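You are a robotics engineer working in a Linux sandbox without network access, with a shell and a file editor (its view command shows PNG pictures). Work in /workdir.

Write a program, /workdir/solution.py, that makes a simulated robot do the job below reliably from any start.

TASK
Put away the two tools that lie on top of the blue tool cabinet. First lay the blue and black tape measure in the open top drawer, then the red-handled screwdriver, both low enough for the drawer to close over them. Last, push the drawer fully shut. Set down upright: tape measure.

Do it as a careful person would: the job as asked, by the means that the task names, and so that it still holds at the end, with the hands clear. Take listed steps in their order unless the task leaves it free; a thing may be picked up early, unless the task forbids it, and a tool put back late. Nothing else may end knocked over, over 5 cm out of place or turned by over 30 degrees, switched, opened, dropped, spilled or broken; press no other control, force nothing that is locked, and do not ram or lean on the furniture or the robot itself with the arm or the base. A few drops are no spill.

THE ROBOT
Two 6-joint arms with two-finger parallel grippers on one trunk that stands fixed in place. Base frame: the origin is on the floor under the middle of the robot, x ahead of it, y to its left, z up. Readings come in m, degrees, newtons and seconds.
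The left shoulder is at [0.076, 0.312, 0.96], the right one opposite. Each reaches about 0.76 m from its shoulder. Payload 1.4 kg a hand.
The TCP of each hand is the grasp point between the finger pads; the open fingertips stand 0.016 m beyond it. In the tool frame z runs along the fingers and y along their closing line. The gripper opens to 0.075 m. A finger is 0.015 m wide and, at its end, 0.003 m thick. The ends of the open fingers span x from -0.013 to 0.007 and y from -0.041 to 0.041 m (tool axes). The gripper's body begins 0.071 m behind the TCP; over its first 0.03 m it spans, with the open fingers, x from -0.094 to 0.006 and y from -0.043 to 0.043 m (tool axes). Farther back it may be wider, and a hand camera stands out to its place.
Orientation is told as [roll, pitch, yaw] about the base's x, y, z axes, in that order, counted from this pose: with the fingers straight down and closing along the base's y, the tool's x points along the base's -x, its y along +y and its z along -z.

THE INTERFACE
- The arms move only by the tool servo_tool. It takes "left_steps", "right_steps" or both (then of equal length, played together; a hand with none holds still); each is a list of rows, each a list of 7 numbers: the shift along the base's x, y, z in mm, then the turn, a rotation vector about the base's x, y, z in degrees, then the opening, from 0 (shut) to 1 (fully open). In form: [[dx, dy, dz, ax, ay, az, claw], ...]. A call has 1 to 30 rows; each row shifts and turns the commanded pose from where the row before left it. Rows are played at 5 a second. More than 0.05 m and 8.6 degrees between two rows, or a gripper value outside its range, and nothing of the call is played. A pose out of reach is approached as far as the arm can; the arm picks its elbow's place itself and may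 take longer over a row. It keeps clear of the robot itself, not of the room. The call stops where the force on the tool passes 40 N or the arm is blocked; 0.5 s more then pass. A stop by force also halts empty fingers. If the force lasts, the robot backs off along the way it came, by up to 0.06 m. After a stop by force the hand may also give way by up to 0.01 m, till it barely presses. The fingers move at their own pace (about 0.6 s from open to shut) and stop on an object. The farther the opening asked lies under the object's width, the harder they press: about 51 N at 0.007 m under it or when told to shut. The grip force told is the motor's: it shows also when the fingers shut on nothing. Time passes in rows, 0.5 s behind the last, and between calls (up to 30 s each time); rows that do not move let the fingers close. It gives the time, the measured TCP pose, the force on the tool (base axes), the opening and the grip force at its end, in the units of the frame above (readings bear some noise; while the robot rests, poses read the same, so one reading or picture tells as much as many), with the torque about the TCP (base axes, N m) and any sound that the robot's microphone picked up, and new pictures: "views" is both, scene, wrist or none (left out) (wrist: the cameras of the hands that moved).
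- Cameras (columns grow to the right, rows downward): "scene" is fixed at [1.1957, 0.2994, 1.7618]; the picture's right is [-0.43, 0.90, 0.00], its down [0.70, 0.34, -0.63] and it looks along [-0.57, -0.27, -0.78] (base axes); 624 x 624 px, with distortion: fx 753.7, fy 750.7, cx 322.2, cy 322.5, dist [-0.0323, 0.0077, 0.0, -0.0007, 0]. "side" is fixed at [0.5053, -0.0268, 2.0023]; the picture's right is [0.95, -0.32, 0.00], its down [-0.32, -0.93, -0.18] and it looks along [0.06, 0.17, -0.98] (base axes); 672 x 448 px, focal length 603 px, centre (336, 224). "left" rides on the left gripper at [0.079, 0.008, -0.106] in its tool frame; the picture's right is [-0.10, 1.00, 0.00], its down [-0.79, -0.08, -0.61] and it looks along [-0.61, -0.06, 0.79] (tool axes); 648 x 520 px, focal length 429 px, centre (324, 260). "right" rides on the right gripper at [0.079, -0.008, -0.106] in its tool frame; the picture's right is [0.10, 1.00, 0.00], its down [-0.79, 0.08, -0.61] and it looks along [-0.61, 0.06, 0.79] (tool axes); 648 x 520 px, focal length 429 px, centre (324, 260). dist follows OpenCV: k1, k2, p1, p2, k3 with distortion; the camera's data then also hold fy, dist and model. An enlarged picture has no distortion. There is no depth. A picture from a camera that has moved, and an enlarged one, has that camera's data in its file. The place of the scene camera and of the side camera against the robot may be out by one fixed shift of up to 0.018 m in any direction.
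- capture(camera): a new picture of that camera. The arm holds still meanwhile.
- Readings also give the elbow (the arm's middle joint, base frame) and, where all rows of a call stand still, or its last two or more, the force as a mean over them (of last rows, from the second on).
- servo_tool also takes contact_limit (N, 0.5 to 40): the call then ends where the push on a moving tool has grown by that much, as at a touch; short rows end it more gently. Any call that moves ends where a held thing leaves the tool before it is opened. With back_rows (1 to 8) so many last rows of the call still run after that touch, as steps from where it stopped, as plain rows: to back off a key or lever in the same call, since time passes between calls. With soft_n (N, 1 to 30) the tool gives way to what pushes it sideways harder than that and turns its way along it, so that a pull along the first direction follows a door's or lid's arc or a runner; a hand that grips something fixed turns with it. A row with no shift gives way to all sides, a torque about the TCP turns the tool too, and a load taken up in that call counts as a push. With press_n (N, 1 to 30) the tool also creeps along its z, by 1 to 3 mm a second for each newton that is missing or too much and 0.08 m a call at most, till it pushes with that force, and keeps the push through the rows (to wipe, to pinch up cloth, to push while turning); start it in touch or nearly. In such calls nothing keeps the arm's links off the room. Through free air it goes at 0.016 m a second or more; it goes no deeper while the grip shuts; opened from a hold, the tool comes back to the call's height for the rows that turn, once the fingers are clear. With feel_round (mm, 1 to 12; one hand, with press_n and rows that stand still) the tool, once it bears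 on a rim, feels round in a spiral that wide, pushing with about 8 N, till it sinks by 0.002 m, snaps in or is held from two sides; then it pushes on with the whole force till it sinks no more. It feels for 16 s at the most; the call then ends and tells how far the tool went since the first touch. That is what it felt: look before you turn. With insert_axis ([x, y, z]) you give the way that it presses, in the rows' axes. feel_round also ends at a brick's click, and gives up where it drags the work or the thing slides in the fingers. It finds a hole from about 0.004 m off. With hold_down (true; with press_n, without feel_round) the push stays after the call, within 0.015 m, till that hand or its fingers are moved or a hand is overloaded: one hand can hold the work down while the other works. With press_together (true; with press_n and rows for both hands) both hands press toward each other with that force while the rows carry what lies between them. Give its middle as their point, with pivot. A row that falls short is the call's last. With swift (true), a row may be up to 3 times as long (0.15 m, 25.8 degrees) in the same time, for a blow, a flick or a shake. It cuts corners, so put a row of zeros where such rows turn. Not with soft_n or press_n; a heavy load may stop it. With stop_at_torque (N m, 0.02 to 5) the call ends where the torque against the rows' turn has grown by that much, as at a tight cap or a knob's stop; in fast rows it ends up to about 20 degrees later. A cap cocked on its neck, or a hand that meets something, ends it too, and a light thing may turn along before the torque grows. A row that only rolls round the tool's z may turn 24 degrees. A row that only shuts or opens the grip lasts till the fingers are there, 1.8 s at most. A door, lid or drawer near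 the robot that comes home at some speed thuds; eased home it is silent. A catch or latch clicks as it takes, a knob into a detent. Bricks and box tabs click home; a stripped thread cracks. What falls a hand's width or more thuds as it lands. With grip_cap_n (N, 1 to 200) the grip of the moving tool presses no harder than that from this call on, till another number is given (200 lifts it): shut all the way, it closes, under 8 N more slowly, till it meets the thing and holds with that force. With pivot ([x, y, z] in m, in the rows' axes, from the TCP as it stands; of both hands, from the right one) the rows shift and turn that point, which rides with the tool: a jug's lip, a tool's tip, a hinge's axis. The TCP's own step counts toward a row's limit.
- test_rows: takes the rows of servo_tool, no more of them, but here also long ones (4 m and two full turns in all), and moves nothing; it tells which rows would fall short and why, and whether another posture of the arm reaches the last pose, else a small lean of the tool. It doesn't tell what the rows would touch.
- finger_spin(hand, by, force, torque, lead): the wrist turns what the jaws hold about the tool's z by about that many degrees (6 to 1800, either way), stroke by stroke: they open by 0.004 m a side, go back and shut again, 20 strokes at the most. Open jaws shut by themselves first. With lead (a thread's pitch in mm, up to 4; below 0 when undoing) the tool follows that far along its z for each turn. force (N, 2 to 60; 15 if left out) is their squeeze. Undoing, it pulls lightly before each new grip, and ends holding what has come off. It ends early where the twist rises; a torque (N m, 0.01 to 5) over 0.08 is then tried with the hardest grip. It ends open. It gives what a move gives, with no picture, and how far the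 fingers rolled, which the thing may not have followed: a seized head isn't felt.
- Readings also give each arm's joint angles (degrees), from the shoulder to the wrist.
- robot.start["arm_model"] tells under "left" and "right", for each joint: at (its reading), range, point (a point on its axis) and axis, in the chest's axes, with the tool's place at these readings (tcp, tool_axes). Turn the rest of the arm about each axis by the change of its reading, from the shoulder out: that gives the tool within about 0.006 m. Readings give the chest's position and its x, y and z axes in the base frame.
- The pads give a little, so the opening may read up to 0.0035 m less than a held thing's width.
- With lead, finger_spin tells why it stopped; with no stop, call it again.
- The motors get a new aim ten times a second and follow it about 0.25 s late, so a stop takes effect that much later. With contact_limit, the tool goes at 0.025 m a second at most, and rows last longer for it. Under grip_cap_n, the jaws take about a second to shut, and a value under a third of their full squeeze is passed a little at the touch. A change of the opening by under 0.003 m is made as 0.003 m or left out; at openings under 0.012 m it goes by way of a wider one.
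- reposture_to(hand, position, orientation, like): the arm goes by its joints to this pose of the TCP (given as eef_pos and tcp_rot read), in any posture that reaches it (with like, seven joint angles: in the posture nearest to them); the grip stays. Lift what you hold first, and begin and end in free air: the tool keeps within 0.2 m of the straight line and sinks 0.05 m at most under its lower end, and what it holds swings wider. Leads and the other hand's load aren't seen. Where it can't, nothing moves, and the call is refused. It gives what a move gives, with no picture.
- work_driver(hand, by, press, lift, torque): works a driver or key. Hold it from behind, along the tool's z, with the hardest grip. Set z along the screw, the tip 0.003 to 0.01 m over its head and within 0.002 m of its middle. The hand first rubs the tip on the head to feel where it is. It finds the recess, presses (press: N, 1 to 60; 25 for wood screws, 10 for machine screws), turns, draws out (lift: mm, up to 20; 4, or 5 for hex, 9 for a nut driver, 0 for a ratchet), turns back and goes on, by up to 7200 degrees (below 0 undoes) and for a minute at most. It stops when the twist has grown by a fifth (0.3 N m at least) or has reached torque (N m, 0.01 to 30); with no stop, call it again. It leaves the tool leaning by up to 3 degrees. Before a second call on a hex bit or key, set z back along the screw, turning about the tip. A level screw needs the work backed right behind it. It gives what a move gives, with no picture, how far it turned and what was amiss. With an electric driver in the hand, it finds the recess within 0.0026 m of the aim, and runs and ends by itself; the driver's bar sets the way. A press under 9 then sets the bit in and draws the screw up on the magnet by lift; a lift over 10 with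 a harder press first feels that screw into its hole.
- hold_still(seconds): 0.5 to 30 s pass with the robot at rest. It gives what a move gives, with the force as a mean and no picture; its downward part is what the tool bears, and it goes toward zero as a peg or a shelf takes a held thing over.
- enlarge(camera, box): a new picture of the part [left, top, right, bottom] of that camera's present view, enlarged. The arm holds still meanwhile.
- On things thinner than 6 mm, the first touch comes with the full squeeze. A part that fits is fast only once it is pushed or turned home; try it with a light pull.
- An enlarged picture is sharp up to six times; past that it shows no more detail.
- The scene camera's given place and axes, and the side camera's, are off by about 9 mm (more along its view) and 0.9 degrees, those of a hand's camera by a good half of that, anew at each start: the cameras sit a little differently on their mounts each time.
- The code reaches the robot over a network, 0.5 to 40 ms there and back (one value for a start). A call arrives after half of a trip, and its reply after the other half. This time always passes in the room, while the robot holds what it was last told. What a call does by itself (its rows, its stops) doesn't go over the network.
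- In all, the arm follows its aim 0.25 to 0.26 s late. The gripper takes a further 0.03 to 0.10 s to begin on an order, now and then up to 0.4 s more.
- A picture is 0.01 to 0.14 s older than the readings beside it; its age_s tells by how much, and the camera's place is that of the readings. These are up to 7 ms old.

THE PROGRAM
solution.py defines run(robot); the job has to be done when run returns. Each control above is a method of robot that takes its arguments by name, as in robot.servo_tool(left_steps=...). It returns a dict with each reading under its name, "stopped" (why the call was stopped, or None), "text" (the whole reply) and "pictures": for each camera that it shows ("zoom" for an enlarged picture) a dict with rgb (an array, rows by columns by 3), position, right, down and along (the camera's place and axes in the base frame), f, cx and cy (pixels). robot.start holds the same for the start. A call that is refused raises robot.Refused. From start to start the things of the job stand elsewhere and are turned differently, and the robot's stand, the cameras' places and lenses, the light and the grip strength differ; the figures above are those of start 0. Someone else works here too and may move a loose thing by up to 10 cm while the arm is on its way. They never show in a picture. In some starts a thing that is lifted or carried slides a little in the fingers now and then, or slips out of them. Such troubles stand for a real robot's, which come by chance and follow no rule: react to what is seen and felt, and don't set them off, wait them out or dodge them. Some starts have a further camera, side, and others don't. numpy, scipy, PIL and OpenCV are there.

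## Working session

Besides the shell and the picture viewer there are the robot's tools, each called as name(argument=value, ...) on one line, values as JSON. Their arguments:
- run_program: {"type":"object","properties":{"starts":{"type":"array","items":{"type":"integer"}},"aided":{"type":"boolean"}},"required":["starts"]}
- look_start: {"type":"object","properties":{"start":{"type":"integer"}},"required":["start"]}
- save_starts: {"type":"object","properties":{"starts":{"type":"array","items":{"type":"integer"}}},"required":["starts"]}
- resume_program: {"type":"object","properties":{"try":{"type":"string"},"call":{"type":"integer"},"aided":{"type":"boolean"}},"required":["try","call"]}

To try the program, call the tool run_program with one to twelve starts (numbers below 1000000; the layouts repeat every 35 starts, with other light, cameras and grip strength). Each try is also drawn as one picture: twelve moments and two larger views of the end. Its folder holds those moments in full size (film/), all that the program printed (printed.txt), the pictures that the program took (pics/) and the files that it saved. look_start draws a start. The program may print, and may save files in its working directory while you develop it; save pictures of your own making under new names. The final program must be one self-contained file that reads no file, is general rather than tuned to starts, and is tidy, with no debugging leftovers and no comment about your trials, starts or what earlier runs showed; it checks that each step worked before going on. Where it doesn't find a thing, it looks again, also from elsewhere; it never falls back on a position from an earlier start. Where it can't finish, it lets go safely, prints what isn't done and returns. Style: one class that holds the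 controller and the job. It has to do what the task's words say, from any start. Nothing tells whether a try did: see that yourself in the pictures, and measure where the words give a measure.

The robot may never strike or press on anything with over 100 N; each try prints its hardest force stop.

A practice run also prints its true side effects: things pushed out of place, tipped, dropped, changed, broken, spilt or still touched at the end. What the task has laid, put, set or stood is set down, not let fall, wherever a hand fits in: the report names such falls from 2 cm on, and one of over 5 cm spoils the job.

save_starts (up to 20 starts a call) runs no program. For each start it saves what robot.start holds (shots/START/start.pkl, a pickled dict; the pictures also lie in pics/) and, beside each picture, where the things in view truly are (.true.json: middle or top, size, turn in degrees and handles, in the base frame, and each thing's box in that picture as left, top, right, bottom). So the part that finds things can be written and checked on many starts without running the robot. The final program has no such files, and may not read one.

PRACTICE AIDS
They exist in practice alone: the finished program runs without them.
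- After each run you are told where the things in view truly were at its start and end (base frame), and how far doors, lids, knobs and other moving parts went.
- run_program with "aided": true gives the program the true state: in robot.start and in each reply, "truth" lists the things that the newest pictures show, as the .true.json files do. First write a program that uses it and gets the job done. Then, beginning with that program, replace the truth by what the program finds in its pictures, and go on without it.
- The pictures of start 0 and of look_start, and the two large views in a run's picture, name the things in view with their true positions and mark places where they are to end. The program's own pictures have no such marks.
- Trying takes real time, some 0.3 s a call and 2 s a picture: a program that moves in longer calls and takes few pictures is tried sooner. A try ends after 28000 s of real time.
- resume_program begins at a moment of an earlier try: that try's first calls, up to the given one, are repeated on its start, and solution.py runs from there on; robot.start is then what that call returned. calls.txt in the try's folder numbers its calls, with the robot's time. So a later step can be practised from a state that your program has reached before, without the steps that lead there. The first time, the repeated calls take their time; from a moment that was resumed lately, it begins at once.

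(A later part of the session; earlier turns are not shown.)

```bash
cd /workdir; ls; ls parts dev runs | head -80; wc -l parts/*.py; cat parts/p1_geometry.py
```

```text
dev
parts
pics
runs
shots
solution.py
start0
view
dev:
D.pkl
base.py
calib.pkl
calib.py
calib2.py
calib3.py
data.py
e2.py
e3.py
e4.py
e5.py
e6.py
fitdims.py
fixedposes.pkl
lib.py
list.py
log.py
mont.py
reach.py
sheet.py
t.py
t_cab.py
t_things.py
tools.py

parts:
p1_geometry.py
p2_vision.py
p3_things.py
p4_plans.py
p5_job.py

runs:
002_start15
003_start12
004_start12
005_start12
006_start12
007_start12
008_start0
008_start12
008_start16
008_start2
008_start5
  231 parts/p1_geometry.py
  284 parts/p2_vision.py
  166 parts/p3_things.py
   89 parts/p4_plans.py
  329 parts/p5_job.py
 1099 total
"""Put the tape measure and the screwdriver away in the tool cabinet, then shut its drawer.

Lengths are in metres and angles in degrees; poses are 4 x 4 matrices. Things, cameras and plans
live in the cabinet's frame: its origin is on the floor under the middle of the cabinet's front,
x runs along the front and y into the cabinet.

A thing that lies too far away to be grasped is first drawn nearer with the ruler from the drawer,
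and the ruler is laid back where it was.
"""
import cv2
import numpy as np
from scipy.optimize import least_squares
from scipy.sparse.csgraph import shortest_path
from scipy.spatial.transform import Rotation

# ---------------------------------------------------------------- poses

X, Y, Z = 0, 1, 2


def turn(axis, degrees):
    """Rotations about one axis, for any array of angles."""
    angle = np.radians(np.asarray(degrees, float))
    pose = np.tile(np.eye(4), angle.shape + (1, 1))
    i, j = (axis + 1) % 3, (axis + 2) % 3
    pose[..., i, i] = pose[..., j, j] = np.cos(angle)
    pose[..., j, i] = np.sin(angle)
    pose[..., i, j] = -np.sin(angle)
    return pose


def shift(x, y, z):
    """Translations, for any arrays of coordinates."""
    offset = np.stack(np.broadcast_arrays(x, y, z), -1)
    pose = np.tile(np.eye(4), offset.shape[:-1] + (1, 1))
    pose[..., :3, 3] = offset
    return pose


def nudge(step):
    """Poses from six numbers each: a rotation vector in radians, then a translation."""
    step = np.asarray(step, float)
    pose = shift(step[..., 3], step[..., 4], step[..., 5])
    rotation = Rotation.from_rotvec(step[..., :3].reshape(-1, 3)).as_matrix()
    pose[..., :3, :3] = rotation.reshape(pose[..., :3, :3].shape)
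    return pose


def difference(pose, start):
    """The rotation vector and the translation that lead from start to pose, in their parent's axes."""
    rotation = Rotation.from_matrix(pose[:3, :3] @ start[:3, :3].T).as_rotvec()
    return np.r_[rotation, pose[:3, 3] - start[:3, 3]]


def advance(start, step):
    """The inverse of difference: start, turned about its own origin and shifted."""
    pose = nudge(step)
    pose[..., :3, :3] = pose[..., :3, :3] @ start[:3, :3]
    pose[..., :3, 3] += start[:3, 3]
    return pose


def inverse(pose):
    return np.linalg.inv(pose)


def carry(pose, points):
    """The points (n, 3), taken along by each of the poses."""
    return np.asarray(points, float) @ np.swapaxes(pose[..., :3, :3], -1, -2) + pose[..., None, :3, 3]


def flat(place, height=0.0):
    """Poses from places (x, y, heading) on a level surface."""
    place = np.asarray(place, float)
    return shift(place[..., 0], place[..., 1], height) @ turn(Z, place[..., 2])


def place_of(pose):
    heading = np.degrees(np.arctan2(pose[..., 1, 0], pose[..., 0, 0]))
    return np.stack([pose[..., 0, 3], pose[..., 1, 3], heading], -1)


def wrap(degrees, period=360):
    return (degrees + period / 2) % period - period / 2


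def grid(*axes):
    """Every combination of the axes' values, as one flat array per axis."""
    return [values.ravel() for values in np.meshgrid(*axes, indexing='ij')]


def beads(start, end, count):
    """Spheres (x, y, z, radius) evenly spaced from one to another."""
    return np.linspace(start, end, count)


# ---------------------------------------------------------------- the arms

HANDS = ('left', 'right')
MIRROR = {'left': -1, 'right': 1}
YAW_AXIS = {'left': np.array([0.06, 0.3, 0.96]), 'right': np.array([0.06, -0.3, 0.96])}
SHOULDER, UPPER_ARM, FOREARM, WRIST, CRANK = 0.02, 0.264, 0.2523, 0.074, 13.76
TOOL = np.array([0.044, 0.0, 0.1663])
JOINT_LOW = np.array([-140, -80, 2, -88, 10, -118.0])
JOINT_HIGH = np.array([140, 110, 160, 89, 170, 118.0])
FRICTION = np.array([0.22, 0.5, 0.47, 0.33, 0.27, 0.32])  # by how much each joint trails its command
DOWN = turn(Y, 180)
OPEN = 0.075
FINGERTIP = np.array([0.002, 0.0, 0.016])


def links(hand, joints):
    """The poses of the upper arm, forearm, wrist and tool in the base frame."""
    q, mirror = np.moveaxis(np.asarray(joints, float), -1, 0), MIRROR[hand]
    upper = shift(*YAW_AXIS[hand]) @ turn(Z, mirror * q[0]) @ shift(SHOULDER, 0, 0) @ turn(Y, q[1])
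    fore = upper @ shift(0, 0, UPPER_ARM) @ turn(Y, q[2] - CRANK)
    wrist = fore @ shift(0, 0, FOREARM) @ turn(Y, q[3] + CRANK) @ shift(0, 0, WRIST)
    tool = wrist @ turn(X, mirror * (q[4] - 90)) @ turn(Z, mirror * q[5]) @ shift(*TOOL)
    return upper, fore, wrist, tool


def joints_for(hand, tool, offset=0.0):
    """Joint angles for tool poses in the base frame, and their margin to the limits and to full stretch."""
    mirror = MIRROR[hand]
    wrist = carry(tool, [-TOOL])[..., 0, :] - YAW_AXIS[hand]
    azimuth = np.degrees(np.arctan2(wrist[..., 1], wrist[..., 0]))
    local = turn(Z, -azimuth) @ tool
    pitch = np.degrees(np.arctan2(local[..., 0, 2], local[..., 2, 2])) % 360
    local = turn(Y, -pitch) @ local
    yaw = np.degrees(np.arctan2(-local[..., 1, 2], local[..., 2, 2]))
    roll = np.degrees(np.arctan2(-local[..., 0, 1], local[..., 0, 0]))
    out = np.hypot(wrist[..., 0], wrist[..., 1]) - SHOULDER - WRIST * np.sin(np.radians(pitch))
    up = wrist[..., 2] - WRIST * np.cos(np.radians(pitch))
    cosine = (out ** 2 + up ** 2 - UPPER_ARM ** 2 - FOREARM ** 2) / (2 * UPPER_ARM * FOREARM)
    bend = np.arccos(np.clip(cosine, -1, 1))
    lag = np.arctan2(FOREARM * np.sin(bend), UPPER_ARM + FOREARM * np.cos(bend))
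    shoulder, elbow = np.degrees(np.arctan2(out, up) - lag), np.degrees(bend) + CRANK
    joints = np.stack([mirror * azimuth, shoulder, elbow, pitch - shoulder - elbow,
                       90 + mirror * yaw, mirror * roll], -1)
    stretch = np.where(cosine < 1, (np.degrees(bend) - 10) / 2, -5 - 100 * (cosine - 1))
    limits = np.minimum(joints - offset - JOINT_LOW, JOINT_HIGH - joints + offset).min(-1)
    return joints, np.minimum(limits, stretch)


def gripper_parts(hand, gap):
    """Spheres in the tool's frame: one finger, the other, the body, the motors and the camera."""
    finger = np.vstack([beads((0.001, 0.0015, 0.014, 0.002), (-0.002, 0.004, -0.012, 0.005), 4),
                        beads((-0.003, 0.007, -0.026, 0.007), (-0.008, 0.012, -0.058, 0.012), 3),
                        beads((-0.008, 0.0015, 0.014, 0.002), (-0.055, 0.008, -0.042, 0.008), 5),
                        beads((-0.04, 0.012, -0.058, 0.012), (-0.09, 0.008, -0.062, 0.012), 3)])
    finger[:, 1] += gap / 2
    body = np.vstack([beads((-0.008, y, -0.079, 0.015), (-0.08, y, -0.079, 0.015), 4) for y in (-0.029, 0, 0.029)])
    motors = beads((-0.044, 0, -0.105, 0.031), (-0.044, 0, -0.165, 0.032), 3)
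    side = -0.008 * MIRROR[hand]
    camera = np.vstack([beads((-0.005, 0, -0.121, 0.006), (0.065, side, -0.121, 0.006), 6),
                        [(0.0865, side, -0.119, 0.018)]])
    return [finger, finger * [1, -1, 1, 1], body, motors, camera]


TRUNK = np.array([[(-0.15, -0.40, 0.80), (0.135, 0.40, 0.89)], [(-0.12, -0.06, 0.80), (0.06, 0.06, 2.0)],
                  [(0.02, 0.26, 0.89), (0.10, 0.34, 0.98)], [(0.02, -0.34, 0.89), (0.10, -0.26, 0.98)]])
LINK_BOXES = [[[(-0.04, -0.04, 0), (0.04, 0.04, 0.3)]], [[(-0.085, -0.04, -0.04), (0.04, 0.04, 0.29)]],
              [[(-0.1, -0.04, -0.08), (0.04, 0.04, 0.04)]], [[(-0.105, -0.062, -0.19), (0.105, 0.062, 0.017)]]]
ARM_PARTS = [beads((0, 0, 0.14, 0.04), (0, 0, UPPER_ARM, 0.042), 3),
             beads((-0.05, 0, 0.05, 0.038), (0, 0, FOREARM, 0.038), 6),
             np.array([(-0.062, 0, 0, 0.039), (-0.02, 0, -0.04, 0.036)])]


def moved_spheres(pose, spheres):
    centres = carry(pose, spheres[:, :3])
    return np.concatenate([centres, np.broadcast_to(spheres[:, 3:], centres.shape[:-1] + (1,))], -1)


def arm_parts(hand, joints, gap, base):
    """The spheres of the gripper's and the arm's parts; base is the robot's pose in the wanted frame."""
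    *arm, tool = links(hand, joints)
    return ([moved_spheres(base @ tool, part) for part in gripper_parts(hand, gap)]
            + [moved_spheres(base @ link, part) for link, part in zip(arm, ARM_PARTS)])


def gaps(spheres, obstacles):
    """The distance from each sphere to the nearest obstacle, each a pose with its boxes (n, 2, 3)."""
    listed = spheres.reshape(-1, 4)
    nearest = np.full(len(listed), 9.0, np.float32)
    for pose, boxes in obstacles:
        centres = carry(inverse(pose), listed[:, :3]).T.astype(np.float32, order='C')
        for low, high in np.asarray(boxes, np.float32)[..., None]:
            beyond = np.maximum(low - centres, centres - high)
            outside = np.sqrt((np.maximum(beyond, 0) ** 2).sum(0))
            nearest = np.minimum(nearest, outside + np.minimum(beyond.max(0), 0))
    return (nearest - listed[:, 3]).reshape(spheres.shape[:-1])


# ---------------------------------------------------------------- the cabinet

TOP, RIM, FLOOR = 0.96, 0.967, 0.852
HALF_WIDTH, DEPTH, RIM_WIDTH = 0.34, 0.46, 0.009
DRAWER_HALF_WIDTH, DRAWER_INSIDE, DRAWER_TRAVEL = 0.3, 0.018, 0.375
PULL_FRONT, PULL_HEIGHT = -0.037, 0.912
OTHER, BLUE, MIXED = 0, 1, 2


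def cabinet_boxes(opening):
    """The cabinet as boxes (n, 2, 3), with the drawer drawn out that far, and how each box looks."""
    a, t, d, s = HALF_WIDTH, RIM_WIDTH, DRAWER_HALF_WIDTH, opening
    below = TOP - 1e-4
    parts = [((-a, 0, 0.95), (a, t, RIM), BLUE),
             ((-a, DEPTH - t, 0.95), (a, DEPTH, RIM), BLUE),
             ((-a, 0, 0.9285), (a, DEPTH, below), BLUE),
             ((-a, DEPTH - t, 0.2), (a, DEPTH, below), BLUE),
             ((t - a, t, 0.955), (a - t, DEPTH - t, TOP), OTHER),
             ((-0.3145, 0.0017 - s, 0.845), (0.3145, 0.016 - s, 0.925), BLUE),
             ((-0.292, PULL_FRONT - s, 0.902), (0.292, 0.0017 - s, 0.923), OTHER),
             ((-d, 0.016 - s, 0.846), (d, 0.422 - s, FLOOR), OTHER),
             ((-d, 0.0159 - s, 0.846), (d, DRAWER_INSIDE - s, 0.908), OTHER),
             ((-d, 0.03, 0.84), (d, DEPTH - t, 0.9285), OTHER),
             ((-0.317, PULL_FRONT, 0.2), (0.317, 0.03, 0.84), MIXED)]
    for side in (-1, 1):
        parts += [((side * a, 0, 0.95), (side * (a - t), DEPTH, RIM), BLUE),
                  ((side * a, 0, 0.2), (side * 0.317, DEPTH, below), BLUE),
                  ((side * d, 0.016 - s, 0.846), (side * 0.303, 0.422 - s, 0.908), OTHER),
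                  ((side * 0.303, 0.016 - s, 0.846), (side * 0.316, 0.422 - s, 0.89), MIXED)]
    return np.sort([part[:2] for part in parts], axis=1), np.array([part[2] for part in parts])


def room_boxes(opening):
    """What the arms have to keep clear of: the cabinet, its drawer and the wall behind it."""
    boxes, _ = cabinet_boxes(opening)
    body = [(-HALF_WIDTH, 0, 0), (HALF_WIDTH, DEPTH, TOP)]
    wall = [(-2, DEPTH + 0.02, 0), (2, 1, 2)]
    return np.vstack([boxes[[0, 1, 5, 6, 7, 10, 11, 13, 14, 15, 17, 18]], [body, wall]])
```

```bash
cd /workdir; cat parts/p2_vision.py
```

```text
# ---------------------------------------------------------------- pictures

def view_of(picture):
    """A picture with its lens, its given pose in the base frame and maps of how blue and red it is."""
    pose = shift(*picture['position'])
    axes = np.array([picture['right'], picture['down'], picture['along']], float).T
    pose[:3, :3] = Rotation.from_matrix(axes).as_matrix()
    rgb = cv2.GaussianBlur(picture['rgb'].astype(np.float32), (0, 0), 0.6)
    some = rgb[::4, ::4].reshape(-1, 3) + 1
    greys = some[(np.ptp(some, axis=1) < 0.25 * some.max(1)) & (some.max(1) < 245)]
    if len(greys):
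        rgb /= np.median(greys / greys.mean(1, keepdims=True), axis=0)
    red, green, blue = np.moveaxis(rgb, -1, 0)
    return {'given': pose, 'pose': pose, 'rgb': rgb,
            'focal': np.array([picture['f'], picture.get('fy', picture['f'])], float),
            'centre': np.array([picture['cx'], picture['cy']], float),
            'lens': np.array(picture.get('dist', np.zeros(5)), float),
            'blue': (blue - red) / (blue + red + 20),
            'red': (red - np.maximum(green, blue)) / (red + green + 20),
            'hidden': np.zeros(red.shape, np.uint8)}


def project(view, points, pose=None):
    """The pixels and depths of the points, seen from the view's pose or from other poses."""
    local = carry(inverse(view['pose'] if pose is None else pose), points)
    depth = local[..., 2]
    x, y = np.clip(np.moveaxis(local[..., :2], -1, 0) / np.maximum(depth, 0.01), -3, 3)
    k1, k2, p1, p2, k3 = view['lens']
    r2 = x * x + y * y
    gain = 1 + r2 * (k1 + r2 * (k2 + r2 * k3))
    bent = np.stack([x * gain + 2 * p1 * x * y + p2 * (r2 + 2 * x * x),
                     y * gain + 2 * p2 * x * y + p1 * (r2 + 2 * y * y)], -1)
    return bent * view['focal'] + view['centre'], depth


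def rays(view, pixels):
    """The directions of the pixels (n, 2), each one unit deep."""
    plain = (np.asarray(pixels, float) - view['centre']) / view['focal']
    if view['lens'].any() and len(plain):
        plain = cv2.undistortPoints(plain[:, None], np.eye(3), view['lens'])[:, 0]
    return np.c_[plain, np.ones(len(plain))] @ view['pose'][:3, :3].T


def on_plane(view, pixels, height):
    """Where the pixels' rays meet a level plane; far away for those that do not."""
    origin, direction = view['pose'][:3, 3], rays(view, pixels)
    depth = (height - origin[2]) / np.where(np.abs(direction[:, 2]) < 1e-6, 1e-6, direction[:, 2])
    return origin + direction * np.where(depth > 0, depth, 99)[:, None]


def sample(image, pixels, outside=0.0):
    """The image's values at the pixels (..., 2)."""
    listed = np.asarray(pixels, np.float32).reshape(-1, 2)
    padded = np.pad(listed, ((0, 1000 - len(listed) % 1000), (0, 0))).reshape(-1, 1000, 2)
    values = cv2.remap(image, padded, None, cv2.INTER_LINEAR, borderValue=(outside,) * 4)
    return values.reshape((-1,) + image.shape[2:])[:len(listed)].reshape(np.shape(pixels)[:-1] + image.shape[2:])


def first_hits(origin, directions, boxes):
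    """For each ray, the first box that it meets and the depth there (infinite for none)."""
    scale = 1 / np.where(np.abs(directions) < 1e-9, 1e-9, directions)[:, None]
    one, other = (boxes[:, 0] - origin) * scale, (boxes[:, 1] - origin) * scale
    enter, leave = np.minimum(one, other).max(2), np.maximum(one, other).min(2)
    enter = np.where((enter < leave) & (enter > 0), enter, np.inf)
    return enter.argmin(1), enter.min(1)


def cover(view, parts, slack=0.0):
    """Marks what the parts, each a group of spheres, hide in the view."""
    ring = np.stack([np.cos(np.arange(8) * np.pi / 4), np.sin(np.arange(8) * np.pi / 4)], 1)
    for spheres in parts:
        pixels, depth = project(view, spheres[:, :3])
        ahead = depth > spheres[:, 3] + 0.012
        if ahead.any():
            radius = (spheres[ahead, 3] + slack) * view['focal'][0] / depth[ahead]
            outline = (pixels[ahead, None] + radius[:, None, None] * ring).reshape(-1, 2)
            cv2.fillConvexPoly(view['hidden'], cv2.convexHull(outline.round().astype(np.int32)), 1)


def in_picture(view, points, pose=None):
    """Which of the points the view has in its picture, clear of the robot."""
    pixels, depth = project(view, points, pose)
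    return (depth > 0.03) & (sample(view['hidden'], pixels, 1) == 0)


def climb(rate, starts, spread, random):
    """Random search for the numbers that rate best: from several unlike starts, in ever smaller steps."""
    ranked, best = starts[np.argsort(-rate(starts))], []
    while len(ranked) and len(best) < 24:
        best.append(ranked[0])
        ranked = ranked[np.abs((ranked - ranked[0]) / spread).max(1) > 2]
    best = np.array(best)
    for shrink in np.geomspace(1, 0.05, 10):
        steps = random.normal(size=(len(best), 300 // len(best), len(spread))) * spread * shrink
        steps[:, 0] = 0
        trials = best[:, None] + steps
        ratings = rate(trials.reshape(-1, len(spread))).reshape(len(best), -1)
        order = np.argsort(-ratings.max(1))[:max(1, int(24 * shrink))]
        best = trials[order, ratings.argmax(1)[order]]
    return best[0]


# ---------------------------------------------------------------- outlines

def across(view, points, directions):
    """The points' pixels and depths, and the picture's unit normals to the directions there."""
    pixels, depth = project(view, points)
    along = project(view, points + 1e-3 * directions)[0] - pixels
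    return pixels, depth, along[:, ::-1] * [1, -1] / (np.linalg.norm(along, axis=1)[:, None] + 1e-12)


def cabinet_outline(view, opening):
    """Points on the cabinet's edges where the view has blue on one side only, and normals leaving the blue."""
    boxes, looks = cabinet_boxes(opening)
    points, directions = [], []
    for low, high in boxes[[0, 1, 2, 3, 4, 5, 11, 12, 15, 16]]:
        for axis, first, second in zip(*grid(range(3), (0, 1), (0, 1))):
            count = int((high - low)[axis] / (0.004 if axis == Y and high[Y] < 0 else 0.012))
            share = np.zeros((count, 3))
            share[:, axis] = (np.arange(count) + 0.5) / max(count, 1)
            share[:, (axis + 1) % 3], share[:, (axis + 2) % 3] = first, second
            points.append(low + share * (high - low))
            directions.append(np.tile(np.eye(3)[axis], (count, 1)))
    points, directions = np.vstack(points), np.vstack(directions)
    _, single = np.unique(points.round(4), axis=0, return_index=True)
    points, directions = points[single], directions[single]
    origin, (pixels, depth) = view['pose'][:3, 3], project(view, points)
    seen = ((points[:, 2] > FLOOR) & (depth > 0.04) & (np.abs(pixels / view['centre'] - 1).max(1) < 1.3)
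            & ((1 - first_hits(origin, points - origin, boxes)[1]) * depth < 0.005))
    points = points[seen]
    pixels, depth, normals = across(view, points, directions[seen])
    sides, misses = [], []
    for side in (-0.3, 0.3):
        box, hit = first_hits(origin, rays(view, pixels + side * normals), boxes)
        sides.append(np.where(np.isfinite(hit), looks[box], OTHER))
        misses.append(np.abs(hit - depth))
    edge = (sides[0] + sides[1] == BLUE) & (np.minimum(*misses) < 0.01)
    return points[edge], (normals * np.where(sides[0] == BLUE, 1, -1)[:, None])[edge]


def find_edges(view, points, normals, reach):
    """Looks up to reach pixels along the normals for where the blue ends: the pixels, and which were found."""
    pixels, _ = project(view, points)
    steps = np.arange(-reach - 1.5, reach + 1.6, 0.5)
    beside = np.array([-2, 0, 2])[:, None] * (normals[:, ::-1] * [1, -1])[:, None, None]
    profile = sample(view['blue'], pixels[:, None, None] + steps[:, None, None] * normals[:, None, None] + beside,
                     np.nan).mean(2)
    fall = np.nan_to_num(profile[:, :-4] - profile[:, 4:])
    before, here, after, steps = fall[:, :-2], fall[:, 1:-1], fall[:, 2:], steps[3:-3]
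    peaks = np.where((here >= before) & (here > after), here, 0)
    best = np.arange(len(points)), (np.minimum(peaks, 0.2) * np.exp(-0.5 * (steps / reach) ** 2)).argmax(1)
    fraction = (before - after)[best] / ((before - 2 * here + after)[best] - 1e-9)
    offsets = steps[best[1]] + 0.25 * np.clip(fraction, -1, 1)
    return pixels + offsets[:, None] * normals, peaks[best] > 0.06


def edge_errors(view, edges, pose):
    """How far, in pixels, the model's points lie from the edges found for them, seen from that pose."""
    points, pixels, normals = edges
    return ((project(view, points, pose)[0] - pixels) * normals).sum(-1)


def softened(errors, scale):
    """Errors whose squares grow ever more slowly beyond the scale, so that outliers count for little."""
    return np.sign(errors) * np.sqrt(np.log1p((errors / scale) ** 2))


def edge_strength(view, outline, poses, blur):
    """For each pose of the view, about how many of the outline's points lie on an edge of the blue."""
    if blur not in view:
        view[blur] = np.where(view['hidden'], np.nan, cv2.GaussianBlur(view['blue'], (0, 0), blur))
    points, normals = outline
    pixels, _ = project(view, points, poses)
    inner, outer = (sample(view[blur], pixels + side * (blur + 1) * normals, np.nan) for side in (-1, 1))
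    return np.clip(np.nan_to_num(inner - outer) / (0.25 / np.sqrt(blur + 1)), -0.5, 1).sum(-1)


def align(view, outline, expected, pivot, spread, random):
    """Searches for the view's pose that puts the outline on the picture's edges.

    Spread is how far it may well be from the expected pose: three angles about the pivot, three lengths."""
    scale = np.r_[np.radians(spread[:3]), spread[3:]]

    def posed(steps):
        return shift(*pivot) @ nudge(steps * scale) @ shift(*-pivot) @ expected

    best, view['pose'] = np.zeros(6), expected
    for blur, width in ((5, 1.3), (2.5, 0.4), (1, 0.15)):
        lines = [values[::2] for values in outline(view)]
        best = climb(lambda steps: edge_strength(view, lines, posed(steps), blur) - 0.7 * (steps ** 2).sum(1),
                     best + width * random.normal(size=(int(1500 * width), 6)), np.full(6, 0.4 * width), random)
        view['pose'] = posed(best)


def match_edges(view, outline, reach):
    """Notes in the view the picture's edges near the outline, and how much of the outline lies on one."""
    points, normals = outline(view)
    seen = in_picture(view, points)
    pixels, found = find_edges(view, points, normals, reach)
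    view['edges'] = tuple(values[found & seen] for values in (points, pixels, normals))
    view['count'] = int((np.abs(edge_errors(view, view['edges'], view['pose'])) < 2).sum())
    view['share'] = view['count'] / (seen.sum() + 3)


def register(view, outline, reaches, expected, spread):
    """Refines the view's pose on the outline; spread is as for align, with the angles about the camera."""
    scale = np.r_[np.radians(spread[:3]), spread[3:], 0.4]
    step = np.r_[difference(view['pose'], expected), 0]

    def errors(trial, reach):
        misses = edge_errors(view, view['edges'], advance(expected, trial[:6])) + trial[6]
        return np.r_[0.4 * softened(misses, max(0.8, reach / 3)), trial / scale]

    for reach in reaches:
        match_edges(view, outline, reach)
        step = least_squares(errors, step, x_scale=scale, max_nfev=25, args=(reach,)).x
        view['pose'] = advance(expected, step[:6])
    match_edges(view, outline, 2)


def cabinet_guesses(view, count):
    """Likely poses of the robot in the cabinet's frame, from the blue rim and drawer front seen from above."""
    cell, half, shape = 0.01, 64, (360, 320)
    plan = np.array([-1.2, -1.8]) + cell * np.indices(shape)[::-1].reshape(2, -1).T

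    def from_above(height):
        pixels, depth = project(view, np.c_[plan, np.full(len(plan), height)], view['given'])
        seen = (depth > 0.1) & (np.abs((pixels - view['centre']) / view['focal']).max(1) < 1)
        blue = np.clip((sample(cv2.dilate(view['blue'], np.ones((5, 5))), pixels) - 0.08) / 0.12, 0, 1) * seen
        return cv2.dilate(blue.reshape(shape), np.ones((2, 2)))

    def drawn(heading, lines, size):
        pattern = np.zeros((2 * size + 1, 2 * size + 1), np.float32)
        for corners, weight in lines:
            points = carry(turn(Z, heading), [(x, y, 0) for x, y in corners])[:, :2] / cell + size
            cv2.polylines(pattern, [points.round().astype(np.int32)], False, weight)
        return pattern

    def frame(inset):
        a, front, back = HALF_WIDTH - inset, inset, DEPTH - inset
        return [(-a, front), (a, front), (a, back), (-a, back), (-a, front)]

    rim_map, front_map, found = from_above(RIM), from_above(0.925), []
    for heading in np.arange(0, 360, 2.5):
        rim = drawn(heading, [(frame(0.005), 1), (frame(0.045), -1)], half)
        front = drawn(heading, [([(-0.3, -0.26), (0.3, -0.26)], 1), ([(-0.3, -0.2), (0.3, -0.2)], -1)], half)
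        slide = drawn(heading, [([(0, -0.11), (0, 0.11)], 1)], 12).astype(np.uint8)
        score = cv2.filter2D(rim_map, -1, rim) + cv2.dilate(cv2.filter2D(front_map, -1, front), slide)
        before = (plan @ turn(Z, heading)[:2, 1] > -DEPTH / 2).reshape(shape)
        found.append(((score * before).max(), *plan[(score * before).argmax()], heading))
    guesses = []
    for _, *place in sorted(found, reverse=True):
        if all(abs(wrap(place[2] - other[2])) > 10 for other in guesses):
            guesses.append(place)
    return inverse(flat(guesses[:count]))


def drawer_opening(views):
    """How far the open drawer stands out, from the outline of its blue front."""
    openings, votes = np.arange(0.08, DRAWER_TRAVEL + 0.01, 0.001), 0
    for view in views:
        points, normals = cabinet_outline(view, 0.25)
        front = points[:, 1] < -0.1
        votes += edge_strength(view, (points[front], normals[front]), shift(0, openings - 0.25, 0) @ view['pose'], 1)
    return openings[votes.argmax()]


def fit_cabinet(views, base, random):
    """Fits the fixed views to the cabinet, from a guess at the robot's pose; gives their agreement and the opening."""
    def rim(view):
        points, normals = cabinet_outline(view, 0.25)
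        return points[points[:, 1] > -0.1], normals[points[:, 1] > -0.1]

    def whole(view):
        return cabinet_outline(view, opening)

    middle = np.array([0, 0.1, TOP])
    for view in views:
        align(view, rim, base @ view['given'], middle, (0.5, 0.5, 1.5, 0.05, 0.03, 0.012), random)
    opening = drawer_opening(views)
    for view in views:
        align(view, whole, view['pose'], middle, (0.4, 0.4, 0.4, 0.008, 0.005, 0.012), random)
        register(view, whole, (5, 3, 2), base @ view['given'], (0.5, 0.5, 3, 0.08, 0.08, 0.008))
    return sum(view['count'] * (1 - 0.4 / (view['share'] + 0.01)) for view in views), drawer_opening(views)
```

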